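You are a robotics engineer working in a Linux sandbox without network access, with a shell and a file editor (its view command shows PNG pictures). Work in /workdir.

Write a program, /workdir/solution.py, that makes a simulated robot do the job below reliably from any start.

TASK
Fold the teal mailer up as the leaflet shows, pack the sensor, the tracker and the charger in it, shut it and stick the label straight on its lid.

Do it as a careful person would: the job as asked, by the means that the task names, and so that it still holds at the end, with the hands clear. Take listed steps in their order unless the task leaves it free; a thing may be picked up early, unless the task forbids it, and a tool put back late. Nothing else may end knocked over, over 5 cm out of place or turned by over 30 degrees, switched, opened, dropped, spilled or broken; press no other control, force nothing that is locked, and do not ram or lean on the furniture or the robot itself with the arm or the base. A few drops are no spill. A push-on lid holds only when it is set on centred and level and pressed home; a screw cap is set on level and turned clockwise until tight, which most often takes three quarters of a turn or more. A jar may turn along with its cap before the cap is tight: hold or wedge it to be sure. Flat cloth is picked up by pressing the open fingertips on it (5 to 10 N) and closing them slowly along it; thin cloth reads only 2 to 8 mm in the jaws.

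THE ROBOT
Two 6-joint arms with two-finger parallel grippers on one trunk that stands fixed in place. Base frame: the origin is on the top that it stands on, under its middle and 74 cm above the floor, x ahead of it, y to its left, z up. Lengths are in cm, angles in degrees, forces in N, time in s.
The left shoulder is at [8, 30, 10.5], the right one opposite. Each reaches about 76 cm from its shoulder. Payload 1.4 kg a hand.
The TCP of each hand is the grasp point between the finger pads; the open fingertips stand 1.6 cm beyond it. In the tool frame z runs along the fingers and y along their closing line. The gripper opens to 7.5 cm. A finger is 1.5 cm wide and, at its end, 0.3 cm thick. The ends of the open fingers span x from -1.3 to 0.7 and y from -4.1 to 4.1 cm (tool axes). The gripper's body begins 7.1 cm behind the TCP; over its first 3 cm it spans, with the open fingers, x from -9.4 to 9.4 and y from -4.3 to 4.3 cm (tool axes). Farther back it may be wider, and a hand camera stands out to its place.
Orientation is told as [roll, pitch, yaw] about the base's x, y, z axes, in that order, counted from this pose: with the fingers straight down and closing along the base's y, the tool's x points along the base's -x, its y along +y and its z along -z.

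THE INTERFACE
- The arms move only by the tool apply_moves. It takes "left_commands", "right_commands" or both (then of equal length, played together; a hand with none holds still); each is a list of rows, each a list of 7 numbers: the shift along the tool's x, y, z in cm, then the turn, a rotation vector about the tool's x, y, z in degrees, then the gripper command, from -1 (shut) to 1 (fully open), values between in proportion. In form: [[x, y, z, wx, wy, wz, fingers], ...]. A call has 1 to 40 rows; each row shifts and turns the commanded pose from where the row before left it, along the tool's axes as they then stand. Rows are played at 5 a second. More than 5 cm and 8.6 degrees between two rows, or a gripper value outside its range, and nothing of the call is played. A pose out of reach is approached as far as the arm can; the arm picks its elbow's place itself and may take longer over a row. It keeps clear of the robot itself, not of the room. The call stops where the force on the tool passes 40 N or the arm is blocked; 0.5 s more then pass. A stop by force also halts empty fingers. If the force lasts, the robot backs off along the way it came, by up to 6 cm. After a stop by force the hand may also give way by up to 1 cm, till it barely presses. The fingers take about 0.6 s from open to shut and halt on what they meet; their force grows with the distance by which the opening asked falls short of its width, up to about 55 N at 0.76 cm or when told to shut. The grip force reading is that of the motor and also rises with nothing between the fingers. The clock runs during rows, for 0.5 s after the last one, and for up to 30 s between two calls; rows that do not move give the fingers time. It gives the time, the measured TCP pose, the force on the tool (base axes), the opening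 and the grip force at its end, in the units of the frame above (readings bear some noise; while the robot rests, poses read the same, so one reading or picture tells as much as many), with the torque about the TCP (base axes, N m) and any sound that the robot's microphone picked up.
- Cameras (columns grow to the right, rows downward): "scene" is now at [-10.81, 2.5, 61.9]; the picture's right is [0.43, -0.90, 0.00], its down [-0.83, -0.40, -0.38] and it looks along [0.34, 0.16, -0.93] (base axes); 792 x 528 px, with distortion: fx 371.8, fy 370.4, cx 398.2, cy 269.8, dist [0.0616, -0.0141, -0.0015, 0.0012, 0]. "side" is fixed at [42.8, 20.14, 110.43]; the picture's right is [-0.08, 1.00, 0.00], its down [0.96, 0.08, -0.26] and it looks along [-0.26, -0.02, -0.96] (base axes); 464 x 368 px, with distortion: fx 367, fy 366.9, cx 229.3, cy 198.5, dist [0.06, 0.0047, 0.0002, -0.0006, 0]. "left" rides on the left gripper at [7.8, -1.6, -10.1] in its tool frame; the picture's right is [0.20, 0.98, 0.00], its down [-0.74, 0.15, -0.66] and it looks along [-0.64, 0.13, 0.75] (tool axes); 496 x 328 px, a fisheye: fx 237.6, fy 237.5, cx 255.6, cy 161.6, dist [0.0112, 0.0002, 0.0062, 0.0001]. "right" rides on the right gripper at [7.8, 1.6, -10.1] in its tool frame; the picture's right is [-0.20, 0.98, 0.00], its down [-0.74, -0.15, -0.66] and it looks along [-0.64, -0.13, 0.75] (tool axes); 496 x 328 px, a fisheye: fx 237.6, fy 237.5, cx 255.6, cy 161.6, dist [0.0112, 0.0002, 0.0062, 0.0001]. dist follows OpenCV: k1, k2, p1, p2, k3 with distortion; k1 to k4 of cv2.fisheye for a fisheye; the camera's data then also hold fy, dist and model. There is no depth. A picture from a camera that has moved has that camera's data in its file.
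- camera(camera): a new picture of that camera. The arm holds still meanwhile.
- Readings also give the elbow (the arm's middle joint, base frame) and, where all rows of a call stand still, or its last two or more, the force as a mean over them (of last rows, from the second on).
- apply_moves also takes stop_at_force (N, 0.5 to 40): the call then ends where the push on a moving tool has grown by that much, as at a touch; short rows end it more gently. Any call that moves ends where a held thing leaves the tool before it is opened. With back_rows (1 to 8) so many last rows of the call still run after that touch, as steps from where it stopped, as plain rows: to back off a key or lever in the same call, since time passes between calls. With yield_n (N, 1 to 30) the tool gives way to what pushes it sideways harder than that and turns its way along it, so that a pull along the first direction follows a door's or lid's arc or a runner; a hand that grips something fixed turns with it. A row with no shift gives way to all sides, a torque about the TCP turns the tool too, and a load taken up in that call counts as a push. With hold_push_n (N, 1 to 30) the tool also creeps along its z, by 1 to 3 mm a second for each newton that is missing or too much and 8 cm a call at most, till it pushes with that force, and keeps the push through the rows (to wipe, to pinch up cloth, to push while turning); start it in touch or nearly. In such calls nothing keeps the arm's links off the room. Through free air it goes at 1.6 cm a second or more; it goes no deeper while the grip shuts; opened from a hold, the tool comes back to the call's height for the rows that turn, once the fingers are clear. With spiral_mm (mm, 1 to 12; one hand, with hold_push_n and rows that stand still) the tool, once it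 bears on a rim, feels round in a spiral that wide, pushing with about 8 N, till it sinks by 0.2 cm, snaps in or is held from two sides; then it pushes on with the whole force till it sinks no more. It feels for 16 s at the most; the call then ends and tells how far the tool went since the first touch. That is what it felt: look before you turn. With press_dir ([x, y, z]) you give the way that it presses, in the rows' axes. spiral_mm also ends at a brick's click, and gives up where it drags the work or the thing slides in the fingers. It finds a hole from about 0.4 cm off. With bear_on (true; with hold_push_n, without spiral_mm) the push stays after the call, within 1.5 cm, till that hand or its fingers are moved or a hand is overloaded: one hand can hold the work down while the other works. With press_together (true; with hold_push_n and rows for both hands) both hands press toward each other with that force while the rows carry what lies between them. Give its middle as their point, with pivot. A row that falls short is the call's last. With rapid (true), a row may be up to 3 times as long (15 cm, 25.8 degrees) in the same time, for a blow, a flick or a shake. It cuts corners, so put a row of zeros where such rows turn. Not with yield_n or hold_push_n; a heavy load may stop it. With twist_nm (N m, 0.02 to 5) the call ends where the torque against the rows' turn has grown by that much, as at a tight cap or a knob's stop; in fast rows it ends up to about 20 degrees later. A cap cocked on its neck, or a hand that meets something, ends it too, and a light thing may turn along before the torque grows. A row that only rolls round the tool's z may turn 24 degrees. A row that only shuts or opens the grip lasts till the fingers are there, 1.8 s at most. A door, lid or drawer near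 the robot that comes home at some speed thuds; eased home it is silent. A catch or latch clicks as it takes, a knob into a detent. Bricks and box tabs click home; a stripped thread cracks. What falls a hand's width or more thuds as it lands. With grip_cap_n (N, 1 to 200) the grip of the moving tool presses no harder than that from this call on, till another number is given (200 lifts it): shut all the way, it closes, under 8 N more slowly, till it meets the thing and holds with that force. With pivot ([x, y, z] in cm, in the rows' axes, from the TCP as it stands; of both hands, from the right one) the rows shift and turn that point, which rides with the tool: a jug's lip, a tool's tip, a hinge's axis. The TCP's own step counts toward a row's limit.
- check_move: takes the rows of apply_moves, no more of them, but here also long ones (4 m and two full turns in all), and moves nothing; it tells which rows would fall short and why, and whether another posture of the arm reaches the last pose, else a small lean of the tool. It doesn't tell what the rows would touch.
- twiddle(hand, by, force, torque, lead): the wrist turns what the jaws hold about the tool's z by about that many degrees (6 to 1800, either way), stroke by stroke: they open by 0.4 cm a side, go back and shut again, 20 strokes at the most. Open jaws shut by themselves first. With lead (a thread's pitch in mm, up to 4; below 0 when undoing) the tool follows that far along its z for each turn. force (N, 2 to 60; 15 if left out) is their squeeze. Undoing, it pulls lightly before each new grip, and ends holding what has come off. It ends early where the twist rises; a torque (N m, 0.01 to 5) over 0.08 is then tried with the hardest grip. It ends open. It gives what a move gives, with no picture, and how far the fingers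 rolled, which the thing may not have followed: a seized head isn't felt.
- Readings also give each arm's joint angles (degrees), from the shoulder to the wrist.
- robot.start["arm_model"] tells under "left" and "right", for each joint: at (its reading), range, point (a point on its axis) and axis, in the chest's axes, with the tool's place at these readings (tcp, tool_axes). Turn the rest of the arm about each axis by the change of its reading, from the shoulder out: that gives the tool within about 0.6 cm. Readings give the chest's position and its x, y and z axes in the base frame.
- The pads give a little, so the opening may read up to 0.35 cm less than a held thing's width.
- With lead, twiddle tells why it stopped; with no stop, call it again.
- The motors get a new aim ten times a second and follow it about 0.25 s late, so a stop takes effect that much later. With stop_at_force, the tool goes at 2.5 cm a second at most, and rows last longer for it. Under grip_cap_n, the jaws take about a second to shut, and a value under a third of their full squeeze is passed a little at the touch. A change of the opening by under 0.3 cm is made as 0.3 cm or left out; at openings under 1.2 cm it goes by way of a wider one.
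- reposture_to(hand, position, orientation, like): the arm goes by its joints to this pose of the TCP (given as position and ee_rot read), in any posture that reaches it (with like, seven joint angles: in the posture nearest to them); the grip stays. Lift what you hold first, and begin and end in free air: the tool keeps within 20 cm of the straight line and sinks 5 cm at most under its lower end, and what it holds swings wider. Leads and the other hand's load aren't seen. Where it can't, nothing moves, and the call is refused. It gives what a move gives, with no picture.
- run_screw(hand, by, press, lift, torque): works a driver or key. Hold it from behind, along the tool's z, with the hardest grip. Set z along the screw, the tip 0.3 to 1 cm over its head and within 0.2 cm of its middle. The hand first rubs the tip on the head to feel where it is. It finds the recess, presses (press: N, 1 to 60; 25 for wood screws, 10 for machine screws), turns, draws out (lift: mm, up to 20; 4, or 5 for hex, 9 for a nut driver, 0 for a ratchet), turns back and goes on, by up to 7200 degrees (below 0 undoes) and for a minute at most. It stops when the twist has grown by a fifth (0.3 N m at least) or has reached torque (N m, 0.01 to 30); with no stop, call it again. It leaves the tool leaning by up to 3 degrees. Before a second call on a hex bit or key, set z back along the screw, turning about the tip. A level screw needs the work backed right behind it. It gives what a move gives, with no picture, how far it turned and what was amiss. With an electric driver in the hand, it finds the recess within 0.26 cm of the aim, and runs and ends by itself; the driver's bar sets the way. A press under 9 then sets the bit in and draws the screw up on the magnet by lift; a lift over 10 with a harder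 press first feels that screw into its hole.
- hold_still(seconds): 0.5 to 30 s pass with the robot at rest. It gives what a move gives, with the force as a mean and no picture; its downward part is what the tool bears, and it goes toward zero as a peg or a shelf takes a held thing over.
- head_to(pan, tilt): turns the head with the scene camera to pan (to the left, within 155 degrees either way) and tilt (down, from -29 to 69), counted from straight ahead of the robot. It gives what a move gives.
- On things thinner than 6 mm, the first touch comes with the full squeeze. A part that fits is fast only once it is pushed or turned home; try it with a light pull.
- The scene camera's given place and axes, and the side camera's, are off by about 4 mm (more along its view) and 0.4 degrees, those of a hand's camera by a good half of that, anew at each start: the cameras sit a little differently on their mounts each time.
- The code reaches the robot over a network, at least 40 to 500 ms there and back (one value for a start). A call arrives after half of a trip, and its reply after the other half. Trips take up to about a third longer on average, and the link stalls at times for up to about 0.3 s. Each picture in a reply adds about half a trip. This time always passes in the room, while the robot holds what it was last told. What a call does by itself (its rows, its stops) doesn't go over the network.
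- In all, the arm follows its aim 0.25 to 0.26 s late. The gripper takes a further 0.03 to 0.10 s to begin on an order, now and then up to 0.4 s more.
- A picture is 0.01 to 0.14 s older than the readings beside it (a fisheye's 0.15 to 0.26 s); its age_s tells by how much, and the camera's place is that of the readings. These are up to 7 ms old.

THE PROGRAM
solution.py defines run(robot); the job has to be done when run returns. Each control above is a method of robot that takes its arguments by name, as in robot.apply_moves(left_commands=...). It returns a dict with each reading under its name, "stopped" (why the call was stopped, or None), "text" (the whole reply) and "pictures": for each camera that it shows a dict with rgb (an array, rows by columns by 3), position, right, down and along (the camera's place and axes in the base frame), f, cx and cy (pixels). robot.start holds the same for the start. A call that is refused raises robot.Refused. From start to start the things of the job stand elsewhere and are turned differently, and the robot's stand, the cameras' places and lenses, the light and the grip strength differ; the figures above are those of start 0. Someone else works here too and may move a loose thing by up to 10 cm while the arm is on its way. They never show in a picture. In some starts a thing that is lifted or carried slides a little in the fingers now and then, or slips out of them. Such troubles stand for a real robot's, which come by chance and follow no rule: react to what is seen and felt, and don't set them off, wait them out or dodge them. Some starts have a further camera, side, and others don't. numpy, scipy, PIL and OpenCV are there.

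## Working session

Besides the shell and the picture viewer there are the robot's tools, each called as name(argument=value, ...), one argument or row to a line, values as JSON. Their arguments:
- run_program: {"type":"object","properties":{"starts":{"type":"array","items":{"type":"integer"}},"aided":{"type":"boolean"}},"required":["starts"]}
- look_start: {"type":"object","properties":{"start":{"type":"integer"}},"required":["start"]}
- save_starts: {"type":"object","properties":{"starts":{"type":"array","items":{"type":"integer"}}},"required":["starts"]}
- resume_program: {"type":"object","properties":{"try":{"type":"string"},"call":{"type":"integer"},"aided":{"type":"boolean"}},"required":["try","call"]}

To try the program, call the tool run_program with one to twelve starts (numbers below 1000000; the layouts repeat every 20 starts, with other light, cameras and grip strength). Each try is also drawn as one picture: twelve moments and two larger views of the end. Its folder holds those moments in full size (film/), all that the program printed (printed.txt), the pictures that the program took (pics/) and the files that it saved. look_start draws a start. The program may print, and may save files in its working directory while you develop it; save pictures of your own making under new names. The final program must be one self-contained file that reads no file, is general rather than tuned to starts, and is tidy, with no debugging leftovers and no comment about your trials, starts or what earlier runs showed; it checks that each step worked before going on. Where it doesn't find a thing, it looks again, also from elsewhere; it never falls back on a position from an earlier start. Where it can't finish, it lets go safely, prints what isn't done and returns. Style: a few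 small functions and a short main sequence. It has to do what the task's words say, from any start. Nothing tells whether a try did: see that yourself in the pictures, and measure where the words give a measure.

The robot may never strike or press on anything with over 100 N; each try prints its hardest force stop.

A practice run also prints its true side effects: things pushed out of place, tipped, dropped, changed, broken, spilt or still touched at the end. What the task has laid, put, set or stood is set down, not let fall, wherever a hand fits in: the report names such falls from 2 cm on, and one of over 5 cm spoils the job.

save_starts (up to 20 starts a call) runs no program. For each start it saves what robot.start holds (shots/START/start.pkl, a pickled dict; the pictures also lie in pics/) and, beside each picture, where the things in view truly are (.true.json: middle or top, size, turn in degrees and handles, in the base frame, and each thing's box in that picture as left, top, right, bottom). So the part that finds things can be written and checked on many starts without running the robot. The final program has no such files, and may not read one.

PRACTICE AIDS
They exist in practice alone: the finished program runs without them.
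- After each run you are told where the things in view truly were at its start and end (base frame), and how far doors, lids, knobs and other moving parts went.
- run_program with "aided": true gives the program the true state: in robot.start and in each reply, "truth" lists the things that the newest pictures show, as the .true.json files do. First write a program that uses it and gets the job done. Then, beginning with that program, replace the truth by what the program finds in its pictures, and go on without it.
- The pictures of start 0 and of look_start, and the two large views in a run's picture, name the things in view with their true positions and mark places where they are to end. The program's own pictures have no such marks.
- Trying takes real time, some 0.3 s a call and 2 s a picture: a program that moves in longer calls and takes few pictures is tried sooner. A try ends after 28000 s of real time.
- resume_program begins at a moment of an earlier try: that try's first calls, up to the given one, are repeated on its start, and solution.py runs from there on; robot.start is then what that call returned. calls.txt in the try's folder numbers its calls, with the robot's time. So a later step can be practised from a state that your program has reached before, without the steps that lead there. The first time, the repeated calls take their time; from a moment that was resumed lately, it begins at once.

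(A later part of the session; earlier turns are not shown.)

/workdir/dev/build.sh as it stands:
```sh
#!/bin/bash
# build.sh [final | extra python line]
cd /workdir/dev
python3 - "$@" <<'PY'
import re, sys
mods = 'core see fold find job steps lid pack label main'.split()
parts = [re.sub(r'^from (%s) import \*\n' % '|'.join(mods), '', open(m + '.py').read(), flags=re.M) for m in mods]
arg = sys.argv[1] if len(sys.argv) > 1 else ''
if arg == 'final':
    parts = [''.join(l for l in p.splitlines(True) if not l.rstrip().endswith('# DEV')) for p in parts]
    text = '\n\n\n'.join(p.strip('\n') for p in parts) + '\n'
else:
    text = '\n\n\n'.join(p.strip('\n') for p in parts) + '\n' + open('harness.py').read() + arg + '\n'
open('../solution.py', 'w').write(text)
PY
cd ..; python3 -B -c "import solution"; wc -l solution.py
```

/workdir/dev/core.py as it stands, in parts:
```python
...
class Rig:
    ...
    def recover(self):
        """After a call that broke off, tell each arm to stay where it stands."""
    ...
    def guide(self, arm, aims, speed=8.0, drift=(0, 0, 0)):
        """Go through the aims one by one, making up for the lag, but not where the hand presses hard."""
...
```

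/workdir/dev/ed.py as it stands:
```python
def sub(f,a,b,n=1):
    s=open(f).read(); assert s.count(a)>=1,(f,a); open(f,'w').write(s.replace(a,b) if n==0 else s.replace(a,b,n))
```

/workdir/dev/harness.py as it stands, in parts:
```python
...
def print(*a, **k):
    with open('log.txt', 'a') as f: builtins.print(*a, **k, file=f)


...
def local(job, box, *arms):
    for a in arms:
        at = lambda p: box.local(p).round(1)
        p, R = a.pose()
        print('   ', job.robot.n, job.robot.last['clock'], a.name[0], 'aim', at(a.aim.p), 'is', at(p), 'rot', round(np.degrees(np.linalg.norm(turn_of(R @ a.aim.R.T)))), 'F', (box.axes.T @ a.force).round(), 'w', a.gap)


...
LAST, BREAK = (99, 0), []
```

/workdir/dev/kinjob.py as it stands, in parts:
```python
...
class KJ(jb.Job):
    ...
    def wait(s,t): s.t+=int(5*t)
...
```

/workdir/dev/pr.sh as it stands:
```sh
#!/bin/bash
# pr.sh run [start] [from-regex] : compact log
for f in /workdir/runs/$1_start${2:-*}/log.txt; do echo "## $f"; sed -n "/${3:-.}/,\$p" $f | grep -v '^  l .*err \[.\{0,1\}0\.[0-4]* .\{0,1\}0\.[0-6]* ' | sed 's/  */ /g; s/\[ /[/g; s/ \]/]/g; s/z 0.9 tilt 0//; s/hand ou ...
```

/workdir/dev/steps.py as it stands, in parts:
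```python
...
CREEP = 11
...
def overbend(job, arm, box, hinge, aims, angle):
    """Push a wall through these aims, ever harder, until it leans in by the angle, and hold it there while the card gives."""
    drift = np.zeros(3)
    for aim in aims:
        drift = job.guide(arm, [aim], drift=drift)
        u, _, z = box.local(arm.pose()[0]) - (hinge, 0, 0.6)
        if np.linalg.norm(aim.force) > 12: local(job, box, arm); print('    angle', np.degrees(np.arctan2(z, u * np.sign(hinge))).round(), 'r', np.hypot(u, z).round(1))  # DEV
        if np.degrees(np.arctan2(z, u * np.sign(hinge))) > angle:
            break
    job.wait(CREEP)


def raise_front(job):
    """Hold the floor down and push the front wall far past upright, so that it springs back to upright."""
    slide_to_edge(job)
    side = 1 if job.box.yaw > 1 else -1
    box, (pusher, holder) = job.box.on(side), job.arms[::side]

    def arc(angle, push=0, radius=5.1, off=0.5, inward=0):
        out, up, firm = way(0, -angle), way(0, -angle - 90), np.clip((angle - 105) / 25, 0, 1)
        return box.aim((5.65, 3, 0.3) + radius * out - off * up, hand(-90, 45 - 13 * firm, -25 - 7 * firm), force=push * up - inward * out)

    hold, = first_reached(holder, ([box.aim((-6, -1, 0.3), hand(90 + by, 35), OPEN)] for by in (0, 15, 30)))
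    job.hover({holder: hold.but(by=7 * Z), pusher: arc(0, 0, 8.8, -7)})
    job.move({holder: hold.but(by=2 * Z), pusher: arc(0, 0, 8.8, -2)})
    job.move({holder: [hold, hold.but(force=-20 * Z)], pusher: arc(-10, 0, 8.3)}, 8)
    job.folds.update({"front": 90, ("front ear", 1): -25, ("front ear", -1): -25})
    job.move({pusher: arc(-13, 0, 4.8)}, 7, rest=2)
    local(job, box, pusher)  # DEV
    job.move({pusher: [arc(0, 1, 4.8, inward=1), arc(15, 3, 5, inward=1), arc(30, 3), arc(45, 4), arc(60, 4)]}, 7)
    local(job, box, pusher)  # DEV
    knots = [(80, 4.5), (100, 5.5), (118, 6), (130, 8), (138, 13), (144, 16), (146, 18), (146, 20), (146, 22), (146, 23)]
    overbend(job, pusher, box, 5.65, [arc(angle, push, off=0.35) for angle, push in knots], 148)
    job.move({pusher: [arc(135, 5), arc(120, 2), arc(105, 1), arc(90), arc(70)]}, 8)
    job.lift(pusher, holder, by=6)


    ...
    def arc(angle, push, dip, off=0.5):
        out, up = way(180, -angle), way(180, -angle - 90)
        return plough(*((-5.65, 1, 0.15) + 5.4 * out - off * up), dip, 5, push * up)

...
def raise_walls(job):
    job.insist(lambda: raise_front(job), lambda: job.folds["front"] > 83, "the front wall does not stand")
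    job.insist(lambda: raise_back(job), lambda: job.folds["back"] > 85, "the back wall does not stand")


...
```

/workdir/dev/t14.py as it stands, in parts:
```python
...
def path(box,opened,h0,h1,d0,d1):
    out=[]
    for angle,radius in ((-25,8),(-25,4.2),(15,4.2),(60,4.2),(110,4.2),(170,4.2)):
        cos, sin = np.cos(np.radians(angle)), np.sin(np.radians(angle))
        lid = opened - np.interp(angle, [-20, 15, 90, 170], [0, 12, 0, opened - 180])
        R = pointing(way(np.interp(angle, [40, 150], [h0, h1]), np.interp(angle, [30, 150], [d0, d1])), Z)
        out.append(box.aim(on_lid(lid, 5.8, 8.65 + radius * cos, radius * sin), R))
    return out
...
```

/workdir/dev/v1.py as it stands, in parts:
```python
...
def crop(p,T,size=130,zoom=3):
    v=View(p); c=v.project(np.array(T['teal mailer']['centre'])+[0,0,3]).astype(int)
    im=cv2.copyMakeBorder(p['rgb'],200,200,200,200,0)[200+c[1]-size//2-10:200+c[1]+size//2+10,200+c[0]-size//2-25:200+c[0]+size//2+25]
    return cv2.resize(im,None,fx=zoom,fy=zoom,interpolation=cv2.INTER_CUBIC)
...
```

run_program(
  starts=[19,11,4,14],
  aided=true,
)

```text
start 19: the program ran to its end; ended at 348 s after 145 calls; force stops 0; side effects: none; picture: runs/044_start19/film.png
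truly, at the start (base frame, cm): teal mailer middle [21.4, 17.8, 0.2], turned 63.0 degrees; sensor middle [22.4, -6.0, 0.9], turned 99.0 degrees; teal mailer inside top [21.0, 17.9, 0.3], turned 63.0 degrees; tracker middle [24.0, -15.1, 0.9], turned 115.0 degrees; charger middle [7.7, -10.0, 0.9], turned 86.0 degrees; label middle [8.6, 51.9, 7.5], turned 65.0 degrees; teal mailer right front ear middle [34.5, 24.6, 0.2], turned to -0.0 degrees (shut 90.0, open 0.0); teal mailer right inner wall middle [30.4, 35.5, 0.2], turned to 0.0 degrees (shut 90.0, open 0.0); teal mailer right wall top middle [28.8, 32.5, 0.2], turned to 0.0 degrees (shut 90.0, open 0.0); teal mailer right outer wall middle [27.2, 29.4, 0.2], turned to -0.0 degrees (shut 90.0, open 0.0); teal mailer front wall middle [29.2, 13.8, 0.2], turned to 0.0 degrees (shut 90.0, open 0.0); teal mailer right back ear middle [19.1, 32.4, 0.2], turned to 0.0 degrees (shut 90.0, open 0.0); teal mailer back wall middle [13.5, 21.7, 0.2], turned to -0.0 degrees (shut 90.0, open 0.0); teal mailer right lid wing middle [10.8, 35.5, 0.2], turned to 0.0 degrees (shut 90.0, open 0.0); teal mailer left front ear middle [23.7, 3.2, 0.2], turned to -0.0 degrees (shut 90.0, open 0.0); teal mailer left outer wall middle [15.5, 6.2, 0.2], turned to -0.0 degrees (shut 90.0, open 0.0)
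truly, at the end (base frame, cm): teal mailer middle [29.5, -2.7, 0.2], turned -10.0 degrees; sensor middle [20.8, -32.8, 0.9], turned -96.0 degrees; teal mailer inside top [29.6, -2.3, 0.3], turned -10.0 degrees; tracker middle [29.8, -35.2, 0.9], turned -2.0 degrees; charger middle [30.2, -28.1, 0.9], turned 0.0 degrees; label middle [8.6, 51.9, 7.5], turned 65.0 degrees; teal mailer tuck flap middle [32.2, 12.6, 16.1], turned to -1.4 degrees (shut 90.0, open 0.0); teal mailer right front ear middle [39.4, -12.3, 2.8], turned to -41.5 degrees (shut 90.0, open 0.0); teal mailer lid middle [31.2, 6.8, 10.3], turned to -45.0 degrees (shut 90.0, open 0.0); teal mailer front wall middle [28.5, -8.8, 3.2], turned to 79.7 degrees (shut 90.0, open 0.0); teal mailer left lid wing middle [20.3, 8.6, 10.4], turned to 0.1 degrees (shut 90.0, open 0.0); teal mailer right lid wing middle [42.0, 4.9, 10.4], turned to -0.0 degrees (shut 90.0, open 0.0); teal mailer left back ear middle [19.6, 6.5, 3.2], turned to -43.6 degrees (shut 90.0, open 0.0); teal mailer left front ear middle [16.8, -8.1, 2.9], turned to -33.3 degrees (shut 90.0, open 0.0); teal mailer back wall middle [30.5, 2.9, 3.3], turned to 89.8 degrees (shut 90.0, open 0.0); teal mailer right outer wall middle [42.3, -4.9, 0.1], turned to -0.3 degrees (shut 90.0, open 0.0)
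truly, parts that move: teal mailer right front ear turns from 90 (shut) to 0 (open) degrees: -0 at the start, -74.2 to -0 on the way, -41.5 at the end; teal mailer right inner wall turns from 90 (shut) to 0 (open) degrees: 0 at the start, 0 to 0 on the way, 0 at the end; teal mailer right wall top turns from 90 (shut) to 0 (open) degrees: 0 at the start, 0 to 0 on the way, 0 at the end; teal mailer right outer wall turns from 90 (shut) to 0 (open) degrees: -0 at the start, -0.3 to -0 on the way, -0.3 at the end; teal mailer front wall turns from 90 (shut) to 0 (open) degrees: 0 at the start, 0 to 159.8 on the way, 79.7 at the end; teal mailer right back ear turns from 90 (shut) to 0 (open) degrees: 0 at the start, -76.4 to 0 on the way, -76.4 at the end; teal mailer back wall turns from 90 (shut) to 0 (open) degrees: -0 at the start, -0.1 to 160.5 on the way, 89.8 at the end; teal mailer right lid wing turns from 90 (shut) to 0 (open) degrees: 0 at the start, 0 to 0.1 on the way, -0 at the end

start 11: the program ran to its end; ended at 394 s after 186 calls; force stops 0; side effects: none; picture: runs/044_start11/film.png
truly, at the start (base frame, cm): teal mailer middle [25.8, 9.1, 0.2], turned 92.0 degrees; sensor middle [24.7, -21.1, 0.9], turned 88.0 degrees; teal mailer inside top [25.4, 9.1, 0.3], turned 92.0 degrees; tracker middle [13.4, -19.8, 0.9], turned 118.0 degrees; charger middle [1.3, -14.4, 0.9], turned 87.0 degrees; label middle [13.2, 53.2, 7.5], turned 119.0 degrees; teal mailer right front ear middle [34.1, 21.3, 0.2], turned to -0.0 degrees (shut 90.0, open 0.0); teal mailer right inner wall middle [25.3, 29.0, 0.2], turned to 0.0 degrees (shut 90.0, open 0.0); teal mailer right wall top middle [25.4, 25.6, 0.2], turned to 0.0 degrees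 (shut 90.0, open 0.0); teal mailer right outer wall middle [25.5, 22.1, 0.2], turned to -0.0 degrees (shut 90.0, open 0.0); teal mailer front wall middle [34.6, 9.3, 0.2], turned to -0.0 degrees (shut 90.0, open 0.0); teal mailer left inner wall middle [26.4, -10.8, 0.2], turned to 0.0 degrees (shut 90.0, open 0.0); teal mailer right back ear middle [16.8, 20.8, 0.2], turned to 0.0 degrees (shut 90.0, open 0.0); teal mailer left wall top middle [26.3, -7.4, 0.2], turned to 0.0 degrees (shut 90.0, open 0.0); teal mailer left front ear middle [34.8, -2.6, 0.2], turned to -0.0 degrees (shut 90.0, open 0.0); teal mailer left outer wall middle [26.2, -3.9, 0.2], turned to -0.0 degrees (shut 90.0, open 0.0)
truly, at the end (base frame, cm): teal mailer middle [29.4, -2.3, 0.2], turned -10.0 degrees; sensor middle [21.3, -32.4, 0.9], turned -82.0 degrees; teal mailer inside top [29.5, -1.9, 0.3], turned -10.0 degrees; tracker middle [30.1, -34.8, 0.9], turned 0.0 degrees; charger middle [30.3, -28.0, 0.9], turned -1.0 degrees; label middle [13.2, 53.2, 7.5], turned 119.0 degrees; teal mailer tuck flap middle [32.1, 13.1, 16.0], turned to -1.5 degrees (shut 90.0, open 0.0); teal mailer right front ear middle [39.2, -11.9, 2.9], turned to -43.9 degrees (shut 90.0, open 0.0); teal mailer lid middle [31.0, 7.2, 10.3], turned to -45.6 degrees (shut 90.0, open 0.0); teal mailer left lid wing middle [20.2, 9.1, 10.3], turned to 0.2 degrees (shut 90.0, open 0.0); teal mailer front wall middle [28.3, -8.3, 3.2], turned to 81.2 degrees (shut 90.0, open 0.0); teal mailer right lid wing middle [41.9, 5.3, 10.3], turned to 0.1 degrees (shut 90.0, open 0.0); label feeder middle [9.7, 51.2, 3.8], turned 119.0 degrees; teal mailer left back ear middle [19.5, 7.0, 3.2], turned to -43.8 degrees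 (shut 90.0, open 0.0); teal mailer back wall middle [30.4, 3.3, 3.3], turned to 90.0 degrees (shut 90.0, open 0.0); teal mailer left front ear middle [16.8, -7.9, 2.9], turned to -41.3 degrees (shut 90.0, open 0.0)
truly, parts that move: teal mailer right front ear turns from 90 (shut) to 0 (open) degrees: -0 at the start, -77.5 to -0 on the way, -43.9 at the end; teal mailer right inner wall turns from 90 (shut) to 0 (open) degrees: 0 at the start, 0 to 0 on the way, -0 at the end; teal mailer right wall top turns from 90 (shut) to 0 (open) degrees: 0 at the start, 0 to 0 on the way, -0 at the end; teal mailer right outer wall turns from 90 (shut) to 0 (open) degrees: -0 at the start, -0.4 to -0 on the way, -0.4 at the end; teal mailer front wall turns from 90 (shut) to 0 (open) degrees: -0 at the start, -0 to 160.8 on the way, 81.2 at the end; teal mailer left inner wall turns from 90 (shut) to 0 (open) degrees: 0 at the start, 0 to 0 on the way, 0 at the end; teal mailer right back ear turns from 90 (shut) to 0 (open) degrees: 0 at the start, -76.8 to 0.1 on the way, -76.8 at the end; teal mailer left wall top turns from 90 (shut) to 0 (open) degrees: 0 at the start, 0 to 0 on the way, -0 at the end

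start 4: the program ran to its end; ended at 331 s after 144 calls; force stops 0; side effects: none; picture: runs/044_start4/film.png
truly, at the start (base frame, cm): teal mailer middle [22.8, 17.2, 0.2], turned 83.0 degrees; sensor middle [26.7, -13.6, 0.9], turned 115.0 degrees; teal mailer inside top [22.4, 17.3, 0.3], turned 83.0 degrees; tracker middle [13.5, -13.5, 0.9], turned 80.0 degrees; charger middle [4.4, -9.0, 0.9], turned 90.0 degrees; label middle [-1.4, 56.8, 7.5], turned 100.0 degrees; teal mailer right front ear middle [32.9, 28.0, 0.2], turned to -0.0 degrees (shut 90.0, open 0.0); teal mailer right outer wall middle [24.4, 30.1, 0.2], turned to -0.0 degrees (shut 90.0, open 0.0); teal mailer front wall middle [31.5, 16.1, 0.2], turned to 0.0 degrees (shut 90.0, open 0.0); teal mailer right wall top middle [24.8, 33.6, 0.2], turned to 0.0 degrees (shut 90.0, open 0.0); teal mailer right inner wall middle [25.3, 37.0, 0.2], turned to 0.0 degrees (shut 90.0, open 0.0); teal mailer right back ear middle [15.7, 30.2, 0.2], turned to 0.0 degrees (shut 90.0, open 0.0); teal mailer left front ear middle [29.9, 4.2, 0.2], turned to -0.0 degrees (shut 90.0, open 0.0); teal mailer back wall middle [14.0, 18.3, 0.2], turned to -0.0 degrees (shut 90.0, open 0.0); teal mailer left outer wall middle [21.1, 4.3, 0.2], turned to -0.0 degrees (shut 90.0, open 0.0); teal mailer right lid wing middle [6.8, 30.4, 0.2], turned to 0.0 degrees (shut 90.0, open 0.0)
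truly, at the end (base frame, cm): teal mailer middle [28.7, -2.2, 0.2], turned -11.0 degrees; sensor middle [21.1, -32.4, 0.9], turned -81.0 degrees; teal mailer inside top [28.8, -1.8, 0.3], turned -11.0 degrees; tracker middle [30.1, -34.9, 0.9], turned 0.0 degrees; charger middle [30.0, -27.9, 0.9], turned 0.0 degrees; label middle [-1.4, 56.8, 7.5], turned 100.0 degrees; teal mailer tuck flap middle [31.6, 13.3, 15.9], turned to -1.4 degrees (shut 90.0, open 0.0); teal mailer right front ear middle [38.6, -11.8, 2.9], turned to -38.0 degrees (shut 90.0, open 0.0); teal mailer lid middle [30.5, 7.3, 10.2], turned to -45.9 degrees (shut 90.0, open 0.0); teal mailer left lid wing middle [19.7, 9.4, 10.3], turned to 0.3 degrees (shut 90.0, open 0.0); teal mailer front wall middle [27.6, -8.2, 3.2], turned to 81.6 degrees (shut 90.0, open 0.0); teal mailer right lid wing middle [41.3, 5.3, 10.3], turned to 0.1 degrees (shut 90.0, open 0.0); teal mailer left back ear middle [18.9, 7.2, 3.2], turned to -42.9 degrees (shut 90.0, open 0.0); teal mailer back wall middle [29.8, 3.4, 3.3], turned to 89.6 degrees (shut 90.0, open 0.0); teal mailer left front ear middle [16.0, -7.5, 2.9], turned to -38.0 degrees (shut 90.0, open 0.0); teal mailer right outer wall middle [41.5, -4.6, 0.1], turned to -0.5 degrees (shut 90.0, open 0.0)
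truly, parts that move: teal mailer right front ear turns from 90 (shut) to 0 (open) degrees: -0 at the start, -70.2 to -0 on the way, -38 at the end; teal mailer right outer wall turns from 90 (shut) to 0 (open) degrees: -0 at the start, -0.5 to -0 on the way, -0.5 at the end; teal mailer front wall turns from 90 (shut) to 0 (open) degrees: 0 at the start, 0 to 158.6 on the way, 81.6 at the end; teal mailer right wall top turns from 90 (shut) to 0 (open) degrees: 0 at the start, 0 to 0 on the way, 0 at the end; teal mailer right inner wall turns from 90 (shut) to 0 (open) degrees: 0 at the start, 0 to 0 on the way, 0 at the end; teal mailer right back ear turns from 90 (shut) to 0 (open) degrees: 0 at the start, -75.4 to 0.2 on the way, -75.4 at the end; teal mailer left front ear turns from 90 (shut) to 0 (open) degrees: -0 at the start, -70.2 to 0.2 on the way, -38 at the end; teal mailer back wall turns from 90 (shut) to 0 (open) degrees: -0 at the start, -0.1 to 160.2 on the way, 89.6 at the end

start 14: the program ran to its end; ended at 291 s after 146 calls; force stops 0; side effects: none; picture: runs/044_start14/film.png
truly, at the start (base frame, cm): teal mailer middle [23.5, 13.0, 0.2], turned 101.0 degrees; sensor middle [26.9, -18.1, 0.9], turned 127.0 degrees; teal mailer inside top [23.1, 12.9, 0.3], turned 101.0 degrees; tracker middle [17.2, -13.2, 0.9], turned 103.0 degrees; charger middle [7.6, -14.6, 0.9], turned 119.0 degrees; label middle [3.7, 45.2, 7.5], turned 58.0 degrees; teal mailer right front ear middle [29.7, 26.4, 0.2], turned to -0.0 degrees (shut 90.0, open 0.0); teal mailer front wall middle [32.1, 14.7, 0.2], turned to 0.0 degrees (shut 90.0, open 0.0); teal mailer right outer wall middle [21.0, 25.8, 0.2], turned to -0.0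 degrees (shut 90.0, open 0.0); teal mailer right wall top middle [20.3, 29.2, 0.2], turned to 0.0 degrees (shut 90.0, open 0.0); teal mailer right inner wall middle [19.7, 32.6, 0.2], turned to 0.0 degrees (shut 90.0, open 0.0); teal mailer left inner wall middle [27.2, -6.5, 0.2], turned to 0.0 degrees (shut 90.0, open 0.0); teal mailer left front ear middle [34.2, 2.9, 0.2], turned to -0.0 degrees (shut 90.0, open 0.0); teal mailer right back ear middle [12.7, 23.1, 0.2], turned to 0.0 degrees (shut 90.0, open 0.0); teal mailer left wall top middle [26.6, -3.2, 0.2], turned to 0.0 degrees (shut 90.0, open 0.0); teal mailer back wall middle [14.8, 11.3, 0.2], turned to -0.0 degrees (shut 90.0, open 0.0)
truly, at the end (base frame, cm): teal mailer middle [29.1, -1.8, 0.2], turned -11.0 degrees; sensor middle [21.1, -31.7, 0.9], turned -81.0 degrees; teal mailer inside top [29.2, -1.4, 0.3], turned -11.0 degrees; tracker middle [29.3, -34.7, 0.9], turned 0.0 degrees; charger middle [29.8, -27.7, 0.9], turned 0.0 degrees; label middle [3.7, 45.2, 7.5], turned 58.0 degrees; teal mailer tuck flap middle [32.3, 13.7, 15.8], turned to -1.5 degrees (shut 90.0, open 0.0); teal mailer right front ear middle [39.2, -11.2, 3.0], turned to -28.7 degrees (shut 90.0, open 0.0); teal mailer lid middle [31.1, 7.7, 10.2], turned to -46.9 degrees (shut 90.0, open 0.0); teal mailer left lid wing middle [20.3, 9.9, 10.2], turned to 0.7 degrees (shut 90.0, open 0.0); teal mailer front wall middle [27.9, -7.7, 3.3], turned to 83.6 degrees (shut 90.0, open 0.0); teal mailer right lid wing middle [41.9, 5.5, 10.2], turned to 0.1 degrees (shut 90.0, open 0.0); teal mailer left back ear middle [19.5, 7.7, 3.2], turned to -44.1 degrees (shut 90.0, open 0.0); teal mailer back wall middle [30.3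, 3.7, 3.3], turned to 89.8 degrees (shut 90.0, open 0.0); teal mailer left front ear middle [16.2, -6.5, 3.0], turned to -28.7 degrees (shut 90.0, open 0.0); teal mailer right outer wall middle [41.9, -4.4, 0.1], turned to -0.4 degrees (shut 90.0, open 0.0)
truly, parts that move: teal mailer right front ear turns from 90 (shut) to 0 (open) degrees: -0 at the start, -54.4 to -0 on the way, -28.7 at the end; teal mailer front wall turns from 90 (shut) to 0 (open) degrees: 0 at the start, 0 to 153.7 on the way, 83.6 at the end; teal mailer right outer wall turns from 90 (shut) to 0 (open) degrees: -0 at the start, -0.4 to -0 on the way, -0.4 at the end; teal mailer right wall top turns from 90 (shut) to 0 (open) degrees: 0 at the start, 0 to 0 on the way, 0 at the end; teal mailer right inner wall turns from 90 (shut) to 0 (open) degrees: 0 at the start, 0 to 0 on the way, 0 at the end; teal mailer left inner wall turns from 90 (shut) to 0 (open) degrees: 0 at the start, 0 to 0 on the way, -0 at the end; teal mailer left front ear turns from 90 (shut) to 0 (open) degrees: -0 at the start, -54.4 to -0 on the way, -28.7 at the end; teal mailer right back ear turns from 90 (shut) to 0 (open) degrees: 0 at the start, -77.3 to 0.1 on the way, -44.1 at the end
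```

```bash
cd /workdir/dev; ./pr.sh 044 19 | cut -c1-180 | grep -v -e '^ pinch' | head -70; ./pr.sh 044 11 | cut -c1-160 | grep -v -e '^ pinch' -e '^ angle' | head -60
```

```text
## /workdir/runs/044_start19/log.txt
[21.26 17.43 -26.82 0.1 -0.1 -0.04 0.11 0.08 0.01] [-0.07 -0.25 -0.02 1.2 0.23 -3.27] [-0.16 -0.38 0.06 2.87 0.39 -1.59] 0.9450625869262865
== 1.0 survey call 18 t 32.5 cpu 6
 F 19 sensor scene [22.2 -6.4 98.8] err [-0.2 -0.4 -0.2]  
 REFUSED fake [('right', [[-0.2, 2.3, 0.39, -2.24, -1.46, -7.21, 1.0], [-0.32, 1.86, 0.42, -1.46, -0.58, -5.92, 1.0], [-0.38, 1.85, 0.44, -1.48, -0.59, -5.92, 1.0], [-0.44, 1.84, 0
 F 26 sensor right [22.2 -6.4 98.8] err [-0.2 -0.4 -0.2]  
 29 52.8 sensor r aim [22.2 -6.4 0.5] err [-0. -0. -0.] [0. 0. -0.] F [1. 2. 6.] w 4.42
 REFUSED fake [('right', [[0.69, -0.19, -1.0, 2.07, 1.27, 6.23, -1.0], [0.41, 0.1, -0.9, 0.73, 0.24, 6.23, -1.0], [0.37, 0.12, -0.88, 0.74, 0.12, 6.24, -1.0], [0.37, 0.06, -0.88, 0
 38 73.4 down r aim [21.1 -32. 0.5] err [-0.3 -0.1 -0.] [-0. 1. -0.] F [0. -1. 5.] w 4.42
 F 42 sensor scene [20.6 -33.4 83.1] err [-0.2 -0.6 -0.9]  
== 1.1 the sensor lies in the way call 43 t 87.7 cpu 13
 F 44 tracker scene [23.9 -15.6 116.1] err [-0.1 -0.5 1.1]  
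 F 47 tracker right [24. -15.6 116.6] err [-0. -0.5 1.6]  
 50 103.8 tracker r aim [24. -15.6 0.5] err [0. -0. -0.1] [0. -0. 0.] F [-1. 0. 5.] w 3.91
 57 120.4 down r aim [29.6 -35. 0.5] err [-0.5 0.1 -0.1] [-0. 1. -0.] F [-1. -1. 8.] w 3.91
 F 61 tracker scene [30.1 -35.9 -2.4] err [0.3 -0.7 -0.4]  
== 1.2 the tracker lies in the way call 62 t 131.2 cpu 18
 F 63 charger scene [7.5 -10.4 87.1] err [-0.2 -0.4 1.1]  
 F 65 charger right [7.3 -9.9 87.3] err [-0.4 0.1 1.3]  
 67 147.3 r aim [22.2 -11.4 1.8] err [0.7 0.4 -0.1] [1. -2. -0.] F [-7. -1. 5.] w 0.0
 F 71 charger scene [23. -11.1 87.4] err [-0.3 -0.4 1.4]  
 AGAIN 2 the charger lies in the way
 F 72 charger scene [23. -11.1 87.6] err [-0.3 -0.4 1.6]  
 F 75 charger right [22.9 -11.4 86.5] err [-0.4 -0.7 0.5]  
 77 171.6 charger r aim [22.9 -11.4 0.5] err [0. 0. 0.1] [0. -0. 0.] F [-2. -0. 4.] w 4.32
 82 184.0 down r aim [29.6 -28. 0.5] err [-0.3 0.2 -0.] [1. 1. 0.] F [1. -2. 8.] w 4.32
 F 86 charger scene [30. -28.5 -0.5] err [-0.2 -0.4 -0.5]  
== 1.3 the charger lies in the way call 87 t 195.0 cpu 30
 90 206.3 r aim [32.2 12.3 0.3] err [0. 0. 0.2] [1. 0. -0.] F [-7. -7. 2.] w 4.52
 98 225.3 r aim [10.2 3. -1.3] is [12.1 3.1 -1.7] rot 3 F [8. -4. -2.] w 0.0
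 99 227.3 r aim [8.6 3. 4.5] is [9. 3. 4.5] rot 1 F [6. -3. -1.] w 0.0
 104 233.7 r aim [3.4 2.7 3.5] is [1.4 3.3 4.1] rot 4 F [6. 0. 11.] w 0.0
 angle 141.0 r 5.4
 105 234.8 r aim [3.3 2.5 2.9] is [1. 3.4 3.4] rot 4 F [6. 1. 14.] w 0.0
 angle 149.0 r 5.4
 L 110 257.1 [1.2] [28.8 14.2 -25.7] err [-0.2 -0.4 0.3] front 97/95 fe+ -34/-42 fe- -42/-42?
== 2.1 the front wall does not stand call 111 t 259.7 cpu 34
grip left 0 [0. 0.17 -0.98] 5 5
 120 282.3 l aim [28.3 -7.6 3.] err [-0.1 -0.2 0.3] [-0. 0. 0.] F [3. -2. 8.] w 0.2
 L 123 289.1 [1.6] [29.5 -2.4 -99.9] err [-0.2 -0.4 0.1] front 91/89 fe+ -39/-42 fe- -42/-42
 135 316.8 l aim [-0.7 2.5 5.1] is [-1.6 0.5 3.2] rot 6 F [-12. -8. 12.] w 0.0
 angle 147.0 r 4.8
 136 318.0 l aim [-0. 2.8 4.5] is [-1.4 0.5 2.8] rot 8 F [-14. -7. 18.] w 0.0
 angle 153.0 r 4.8
 137 319.1 l aim [0.2 3.1 4.6] is [-1.1 0.5 2.4] rot 9 F [-13. -7. 17.] w 0.0
 angle 158.0 r 4.9
 138 320.2 l aim [0.4 3.5 4.7] is [-0.8 0.5 2.] rot 9 F [-12. -5. 16.] w 0.0
 angle 163.0 r 5.0
 139 321.4 l aim [0.6 3.8 4.8] is [-0.6 0.5 1.6] rot 10 F [-11. -7. 17.] w 0.0
 angle 169.0 r 5.1
 L 144 345.3 [1.4] [29.3 -3.1 -99.8] err [-0.2 -0.4 0.2] front 81/80 fe+ -38/-42 fe- -35/-33 back 89/90 lid -44/-45 be+ -35/-76? be- -44/-44
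== 2.2 the back wall does not stand call 145 t 348.0 cpu 39
## /workdir/runs/044_start11/log.txt
[26.06 8.84 1.42 -0.17 0.04 -0.03 -0.14 -0.16 0.3] [-0.43 0.07 -0.12 -5.16 0.07 -2.65] [-0.09 -0.2 -0.02 0.94 2. 3.93] 0.8579169175195666
== 1.0 survey call 18 t 25.1 cpu 7
 F 19 sensor scene [24.8 -21.3 87.7] err [0.1 -0.2 -0.3]  
 REFUSED fake [('right', [[0.48, 1.28, 0.23, -2.27, -0.98, -6.83, 1.0], [0.35, 0.9, 0.21, -1.51, -0.21, -5.64, 1.0], [0.27, 0.91, 0.24, -1.5, -0.28, -5.64, 1.0]
 F 26 sensor right [24.7 -21.2 88.8] err [0. -0.1 0.8]  
 29 41.4 sensor r aim [24.7 -21.2 0.5] err [-0.1 0.1 -0.1] [0. -0. 0.] F [1. -0. 5.] w 4.41
 REFUSED fake [('right', [[-0.38, -0.13, -0.1, -0.32, -2.02, 7.65, -1.0], [-0.86, -0.09, -0.28, -0.05, -2.36, 4.82, -1.0], [-0.96, -0.02, -0.38, 0.05, -2.5, 4.6
 38 60.1 down r aim [21.3 -32. 0.5] err [-0.3 -0. 0.] [-0. 1. -0.] F [-1. 0. 8.] w 4.39
 F 42 sensor scene [21.3 -32.6 98.5] err [-0. -0.2 0.5]  
== 1.1 the sensor lies in the way call 43 t 71.7 cpu 12
 F 44 tracker scene [13.5 -20.1 118.4] err [0.1 -0.3 0.4]  
 F 46 tracker right [13.1 -19.8 119.] err [-0.3 -0. 1.]  
 48 83.3 r aim [22.6 -19. 1.7] err [1.2 0.4 -0.2] [1. -3. -0.] F [-6. -0. 4.] w 0.0
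 F 52 tracker scene [24. -18.6 119.] err [0.1 -0.3 1.]  
 AGAIN 2 the tracker lies in the way
 F 53 tracker scene [24. -18.6 119.] err [0.1 -0.3 1.]  
 F 56 tracker right [24. -18.4 118.3] err [0.1 -0.1 0.3]  
 58 103.5 tracker r aim [24. -18.4 0.5] err [-0. -0.1 -0.] [-0. -0. -0.] F [2. -1. 4.] w 3.91
 63 113.4 down r aim [29.8 -35. 0.5] err [-0.3 0.1 -0.1] [0. 1. 0.] F [0. 1. 8.] w 3.91
 F 67 tracker scene [30.4 -35.2 -2.3] err [0.3 -0.4 -2.3]  
== 1.2 the tracker lies in the way call 68 t 122.2 cpu 24
 F 69 charger scene [1.5 -14.5 87.5] err [0.2 -0.1 0.5]  
 F 71 charger right [1.7 -14.5 87.5] err [0.4 -0.1 0.5]  
 73 136.5 r aim [16.4 -17.8 1.8] err [0.5 0.4 -0.1] [1. -1. 0.] F [-6. -1. 5.] w 0.0
 F 77 charger scene [16.5 -17. 85.7] err [0.1 -0.1 -1.3]  
 AGAIN 2 the charger lies in the way
 F 78 charger scene [16.5 -17. 86.3] err [0.1 -0.1 -0.7]  
 F 81 charger right [16.6 -17. 88.2] err [0.2 -0.1 1.2]  
 84 158.8 charger r aim [16.6 -17. 0.5] err [0. -0. -0.1] [0. -0. -0.] F [0. -0. 4.] w 4.36
 90 169.0 down r aim [29.8 -28. 0.5] err [0.2 0. -0.2] [-0. -1. 0.] F [1. 0. 4.] w 4.36
 F 94 charger scene [30.2 -28.1 -1.7] err [-0.1 -0.1 -0.7]  
== 1.3 the charger lies in the way call 95 t 177.2 cpu 36
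 98 186.8 r aim [23.6 18.5 0.3] err [-0.1 0.3 0.4] [1. 0. 0.] F [-2. -11. 3.] w 4.54
 ? IK right 1.5 [70. 57. 25. 81. 90. 0.]
 106 205.8 r aim [10.2 3. -1.3] is [12.4 3.4 -1.9] rot 4 F [12. -5. -1.] w 0.0
 107 207.4 r aim [8.6 3. 4.5] is [9.2 3.4 4.1] rot 1 F [11. -2. 0.] w 0.0
 L 116 233.1 [1.1] [27.7 14.9 0.4] err [0.2 -0.3 -0.6] front 62/60 fe+ -0/0 fe- -0/0?
 AGAIN 2 the front wall does not stand
 121 245.7 r aim [10.2 3. -1.3] is [9.8 3. -1.7] rot 1 F [9. -4. -1.] w 0.0
 122 247.3 r aim [8.6 3. 4.5] is [7.2 2.8 4.7] rot 3 F [10. -5. 0.] w 0.0
 127 252.0 r aim [4.5 3.3 3.] is [1.1 2.9 4.4] rot 6 F [8. -6. 12.] w 0.0
 128 252.9 r aim [4.2 3.3 2.1] is [0.6 2.9 3.7] rot 7 F [8. -5. 14.] w 0.0
 129 253.7 r aim [4.1 3.4 1.6] is [0.3 2.9 3.2] rot 7 F [8. -4. 14.] w 0.0
 L 134 275.8 [1.1] [27.9 14.9 0.4] err [0.3 -0.2 -0.6] front 80/77 fe+ -47/-44 fe- -44/-44
 AGAIN 3 the front wall does not stand
 139 287.6 r aim [10.2 3. -1.3] is [9.7 3.1 -1.7] rot 1 F [9. -4. -1.] w 0.0
 140 289.2 r aim [8.6 3. 4.5] is [6.7 2.8 4.8] rot 3 F [9. -5. -0.] w 0.0
 145 294.2 r aim [4.5 2.8 4.] is [1.4 3.3 2.7] rot 7 F [10. -7. 4.] w 0.0
 L 150 315.2 [1.2] [28. 14.7 0.3] err [0.2 -0.3 0.3] front 98/96 fe+ -48/-44 fe- -45/-44
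== 2.1 the front wall does not stand call 151 t 317.1 cpu 44
grip right 0 [0. 0.5 -0.87] 6 6
 160 336.1 r aim [28.5 -7.6 3.] err [-0.1 0.1 0.1] [0. 0. 0.] F [2. 0. 8.] w 0.2
 L 163 342.0 [1.8] [29.6 -2.3 -100.] err [0.1 -0.3 0.] front 90/90 fe+ -42/-44 fe- -43/-44
 175 365.3 l aim [-1.4 1.9 3.9] is [-1.4 0.8 3.6] rot 3 F [-8. 0. 12.] w 0.0
 176 366.1 l aim [-0.9 2.1 3.2] is [-1.1 0.8 3.1] rot 4 F [-12. -3. 21.] w 0.0
 177 366.9 l aim [-0.9 2.2 3.2] is [-0.8 0.9 2.7] rot 4 F [-10. -6. 18.] w 0.0
 178 367.7 l aim [-0.9 2.3 3.2] is [-0.6 0.9 2.1] rot 5 F [-5. -3. 16.] w 0.0
 179 368.5 l aim [-1. 2.4 3.2] is [-0.5 0.9 1.9] rot 4 F [-3. -3. 17.] w 0.0
 180 369.4 l aim [-1. 2.4 3.2] is [-0.5 0.9 1.8] rot 4 F [-3. -3. 17.] w 0.0
```

```bash
cd /workdir/runs; ls 044_start19/pics | tail -4; ls 044_start4/pics | tail -4; cd ../dev; ./pr.sh 044 4 '== 1.3' | cut -c1-150 | grep -v -e '^ pinch' | head -40;  ./pr.sh 044 11 '== 1.3' | sed -n 2,9p | cut -c1-150; ./pr.sh 044 14 '== 1.3' | cut -c1-150 | grep -v -e '^ pinch' -e '^ angle'| head -30
python3 - <<'E'
from PIL import Image
import glob
ims=[]
for s in (19,4,14):
    f=sorted(glob.glob(f'/workdir/runs/044_start{s}/pics/*_scene.png'))[-1]
    im=Image.open(f).crop((300,70,520,260)).resize((660,570),Image.LANCZOS); ims.append(im)
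W=Image.new('RGB',(1980,570))
for i,im in enumerate(ims): W.paste(im,(660*i,0))
W.resize((1500,432)).save('/workdir/view/ears44.png')
E
```

```text
149_scene.json
149_scene.png
170_scene.json
170_scene.png
147_scene.json
147_scene.png
168_scene.json
168_scene.png
## /workdir/runs/044_start4/log.txt
== 1.3 the charger lies in the way call 86 t 182.8 cpu 30
 89 193.1 r aim [28.6 10.3 0.3] err [0. 0.4 0.2] [1. 0. -0.] F [0. 7. 8.] w 4.51
 97 212.3 r aim [10.2 3. -1.3] is [12.4 3.3 -2.] rot 3 F [12. -3. -2.] w 0.0
 98 214.4 r aim [8.6 3. 4.5] is [9.7 3.3 4.4] rot 2 F [11. -1. -1.] w 0.0
 103 220.5 r aim [3.4 3.3 3.7] is [1.5 2.8 4.1] rot 3 F [8. -5. 9.] w 0.0
 angle 139.0 r 5.4
 104 221.6 r aim [3.3 3.5 3.1] is [1.3 2.8 3.7] rot 3 F [7. -4. 10.] w 0.0
 angle 145.0 r 5.3
 105 222.9 r aim [3.4 3.6 2.8] is [1.2 2.9 3.4] rot 4 F [3. -5. 12.] w 0.0
 angle 148.0 r 5.3
 L 110 244.1 [0.8] [28.2 14.1 -6.7] err [0.1 -0.1 0.3] front 96/94 fe+ -41/-38 fe- -37/-38?
== 2.1 the front wall does not stand call 111 t 246.6 cpu 34
grip left 0 [0. 0.17 -0.98] 6 6
 119 267.8 l aim [28.4 -7.6 3.] err [0. 0.1 0.] [-0. -0. -0.] F [1. -2. 3.] w 0.22
 L 122 274.4 [1.6] [28.9 -1.9 -100.] err [-0. -0.1 0.] front 90/90 fe+ -35/-38 fe- -37/-38
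 134 300.9 l aim [-0.7 1.6 4.9] is [-1.6 0.5 3.2] rot 5 F [-12. -5. 10.] w 0.0
 angle 147.0 r 4.8
 135 301.9 l aim [-0. 2. 4.3] is [-1.3 0.5 2.7] rot 6 F [-15. -5. 18.] w 0.0
 angle 154.0 r 4.8
 136 303.1 l aim [0.2 2.3 4.5] is [-1.1 0.5 2.4] rot 6 F [-13. -6. 17.] w 0.0
 angle 159.0 r 4.9
 137 304.1 l aim [0.4 2.6 4.5] is [-0.9 0.6 2.2] rot 7 F [-13. -5. 17.] w 0.0
 angle 162.0 r 5.0
 138 305.2 l aim [0.5 2.9 4.6] is [-0.6 0.6 1.5] rot 8 F [-11. -6. 15.] w 0.0
 angle 169.0 r 5.1
 L 143 328.7 [1.9] [28.6 -2.2 -100.5] err [-0.1 -0. 0.5] front 82/82 fe+ -35/-38 fe- -38/-38 back 90/90 lid -45/-46 be+ -35/-75? be- -44/-43
== 2.2 the back wall does not stand call 144 t 331.2 cpu 39
== 1.3 the charger lies in the way call 95 t 177.2 cpu 36
 98 186.8 r aim [23.6 18.5 0.3] err [-0.1 0.3 0.4] [1. 0. 0.] F [-2. -11. 3.] w 4.54
 ? IK right 1.5 [70. 57. 25. 81. 90. 0.]
 106 205.8 r aim [10.2 3. -1.3] is [12.4 3.4 -1.9] rot 4 F [12. -5. -1.] w 0.0
 107 207.4 r aim [8.6 3. 4.5] is [9.2 3.4 4.1] rot 1 F [11. -2. 0.] w 0.0
 L 116 233.1 [1.1] [27.7 14.9 0.4] err [0.2 -0.3 -0.6] front 62/60 fe+ -0/0 fe- -0/0?
 AGAIN 2 the front wall does not stand
 121 245.7 r aim [10.2 3. -1.3] is [9.8 3. -1.7] rot 1 F [9. -4. -1.] w 0.0
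## /workdir/runs/044_start14/log.txt
== 1.3 the charger lies in the way call 87 t 157.5 cpu 30
 l 89 162.4 [1.1] [23.5 12.9 10.9] err [-0. -0.1 -0.1]
 90 166.8 r aim [28.6 15.7 0.3] err [0.1 0.3 0.2] [1. 0. 0.] F [-7. -9. 3.] w 4.52
 ? IK right 1.3 [65. 57. 24. 83. 89. -5.]
 98 183.8 l aim [10.2 3. -1.3] is [11.9 3. -1.8] rot 4 F [9. 2. -1.] w 0.0
 99 185.4 l aim [8.6 3. 4.5] is [9.1 3. 4.2] rot 1 F [10. 2. -2.] w 0.0
 104 190.3 l aim [2.7 2.7 4.1] is [1.8 3.3 3.7] rot 3 F [11. 1. 6.] w 0.0
 105 191.1 l aim [2.4 2.5 3.7] is [1.5 3.3 3.3] rot 3 F [13. 2. 10.] w 0.0
 106 191.9 l aim [2.3 2.3 3.5] is [1.2 3.4 3.] rot 4 F [13. 2. 12.] w 0.0
 L 111 213.1 [1.2] [27.1 15.9 11.3] err [0.1 -0.1 0.3] front 94/92 fe+ -29/-29 fe- -29/-29
== 2.1 the front wall does not stand call 112 t 214.9 cpu 33
grip right 0 [0. 0.5 -0.87] 7 7
 121 234.1 r aim [28.4 -7.6 3.] err [-0. 0.1 0.] [1. -0. -0.] F [1. 0. 3.] w 0.2
 L 124 240.0 [1.8] [29. -1.7 -100.6] err [-0.2 -0.1 -0.6] front 89/88 fe+ -25/-29 fe- -32/-29
 136 263.1 l aim [-0.9 1.9 4.3] is [-1.6 0.8 3.3] rot 4 F [-11. -1. 15.] w 0.0
 137 263.9 l aim [-0.2 2. 3.7] is [-1.3 0.8 2.8] rot 4 F [-13. 0. 20.] w 0.0
 138 264.8 l aim [-0. 2.2 3.8] is [-1. 0.8 2.5] rot 5 F [-14. -5. 17.] w 0.0
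 139 265.6 l aim [0.1 2.3 3.8] is [-0.8 0.8 1.8] rot 6 F [-10. -4. 16.] w 0.0
 140 266.4 l aim [0.3 2.4 3.9] is [-0.6 0.8 1.6] rot 6 F [-11. -3. 17.] w 0.0
 L 145 289.0 [2.1] [28.9 -1.9 -101.3] err [-0.2 -0.1 -0.3] front 84/84 fe+ -27/-29 fe- -28/-29 back 91/90 lid -47/-47 be+ -35/-44? be- -46/-44
== 2.2 the back wall does not stand call 146 t 290.9 cpu 38
```

View /workdir/view/ears44.png

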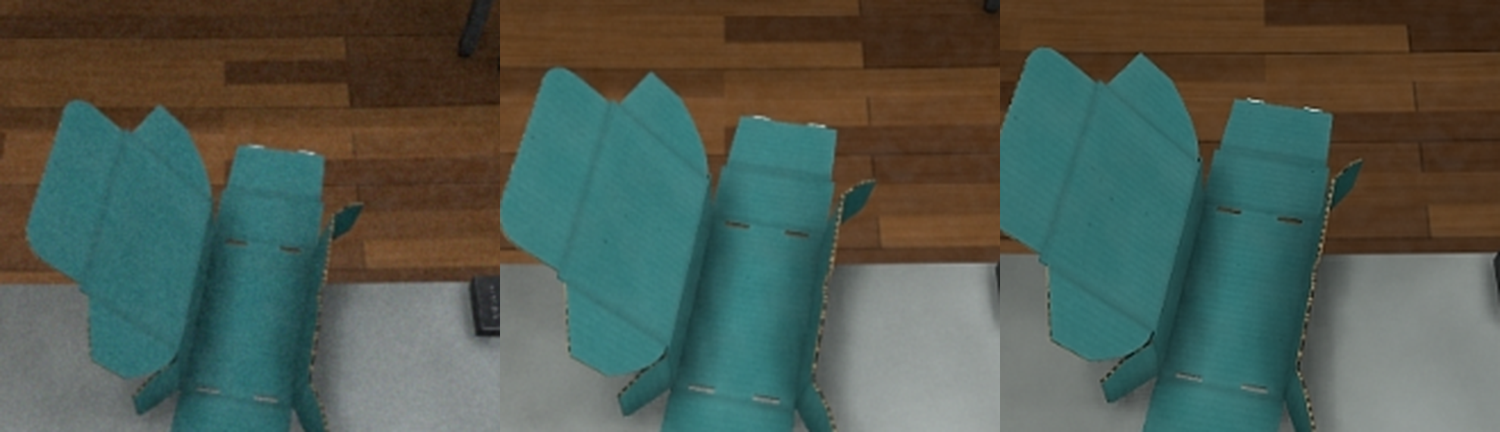

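```bash
cd /workdir/dev; cat > /tmp/e3.py <<'E'
import sys; sys.path.insert(0,'/workdir/dev')
from ed import sub
sub('steps.py','def arc(angle, push=0, radius=5.1,','def arc(angle, push=0, radius=4.5,')
sub('steps.py','''[arc(0, 1, 4.8, inward=1), arc(15, 3, 5, inward=1), arc(30, 3), arc(45, 4), arc(60, 4)]''','''[arc(0, 1, 4.8, inward=1), arc(15, 3, 4.8, inward=1), arc(30, 3), arc(45, 3), arc(60, 3)]''')
sub('steps.py','''[(80, 4.5), (100, 5.5), (118, 6), (130, 8), (138, 13), (144, 16), (146, 18), (146, 20), (146, 22), (146, 23)]''','''[(70, 3), (85, 3), (100, 3.5), (112, 4), (124, 5), (133, 8), (140, 12)] + [(146, push) for push in (15, 17, 19, 21, 23)]''')
sub('steps.py','''if np.linalg.norm(aim.force) > 12: local(job, box, arm); print('    angle', np.degrees(np.arctan2(z, u * np.sign(hinge))).round(), 'r', np.hypot(u, z).round(1))  # DEV''','''trace += [f"{np.degrees(np.arctan2(z, u * np.sign(hinge))):.0f}/{np.hypot(u, z):.1f}"]  # DEV''')
sub('steps.py','''    drift = np.zeros(3)
    for aim in aims:
        drift = job.guide(arm, [aim], drift=drift)''','''    drift = np.zeros(3)
    trace = []  # DEV
    for aim in aims:
        drift = job.guide(arm, [aim], drift=drift)''')
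sub('steps.py','''    job.wait(CREEP)
''','''    job.wait(CREEP)
    print('    arc', *trace); local(job, box, arm)  # DEV
''')
sub('steps.py','''"the front wall does not stand")''','''"the front wall does not stand", tries=5)''')
sub('steps.py','''"the back wall does not stand")''','''"the back wall does not stand", tries=4)''')
E
python3 /tmp/e3.py; sed -n '/^def overbend/,/^def raise_back/p' steps.py
./build.sh
```

```text
def overbend(job, arm, box, hinge, aims, angle):
    """Push a wall through these aims, ever harder, until it leans in by the angle, and hold it there while the card gives."""
    drift = np.zeros(3)
    trace = []  # DEV
    for aim in aims:
        drift = job.guide(arm, [aim], drift=drift)
        u, _, z = box.local(arm.pose()[0]) - (hinge, 0, 0.6)
        trace += [f"{np.degrees(np.arctan2(z, u * np.sign(hinge))):.0f}/{np.hypot(u, z):.1f}"]  # DEV
        if np.degrees(np.arctan2(z, u * np.sign(hinge))) > angle:
            break
    job.wait(CREEP)
    print('    arc', *trace); local(job, box, arm)  # DEV


def raise_front(job):
    """Hold the floor down and push the front wall far past upright, so that it springs back to upright."""
    slide_to_edge(job)
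    side = 1 if job.box.yaw > 1 else -1
    box, (pusher, holder) = job.box.on(side), job.arms[::side]

    def arc(angle, push=0, radius=4.5, off=0.5, inward=0):
        out, up, firm = way(0, -angle), way(0, -angle - 90), np.clip((angle - 105) / 25, 0, 1)
        return box.aim((5.65, 3, 0.3) + radius * out - off * up, hand(-90, 45 - 13 * firm, -25 - 7 * firm), force=push * up - inward * out)

    hold, = first_reached(holder, ([box.aim((-6, -1, 0.3), hand(90 + by, 35), OPEN)] for by in (0, 15, 30)))
    job.hover({holder: hold.but(by=7 * Z), pusher: arc(0, 0, 8.8, -7)})
    job.move({holder: hold.but(by=2 * Z), pusher: arc(0, 0, 8.8, -2)})
    job.move({holder: [hold, hold.but(force=-20 * Z)], pusher: arc(-10, 0, 8.3)}, 8)
    job.folds.update({"front": 90, ("front ear", 1): -25, ("front ear", -1): -25})
    job.move({pusher: arc(-13, 0, 4.8)}, 7, rest=2)
    local(job, box, pusher)  # DEV
    job.move({pusher: [arc(0, 1, 4.8, inward=1), arc(15, 3, 4.8, inward=1), arc(30, 3), arc(45, 3), arc(60, 3)]}, 7)
    local(job, box, pusher)  # DEV
    knots = [(70, 3), (85, 3), (100, 3.5), (112, 4), (124, 5), (133, 8), (140, 12)] + [(146, push) for push in (15, 17, 19, 21, 23)]
    overbend(job, pusher, box, 5.65, [arc(angle, push, off=0.35) for angle, push in knots], 148)
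    job.move({pusher: [arc(135, 5), arc(120, 2), arc(105, 1), arc(90), arc(70)]}, 8)
    job.lift(pusher, holder, by=6)


def raise_back(job):
1708 solution.py
```

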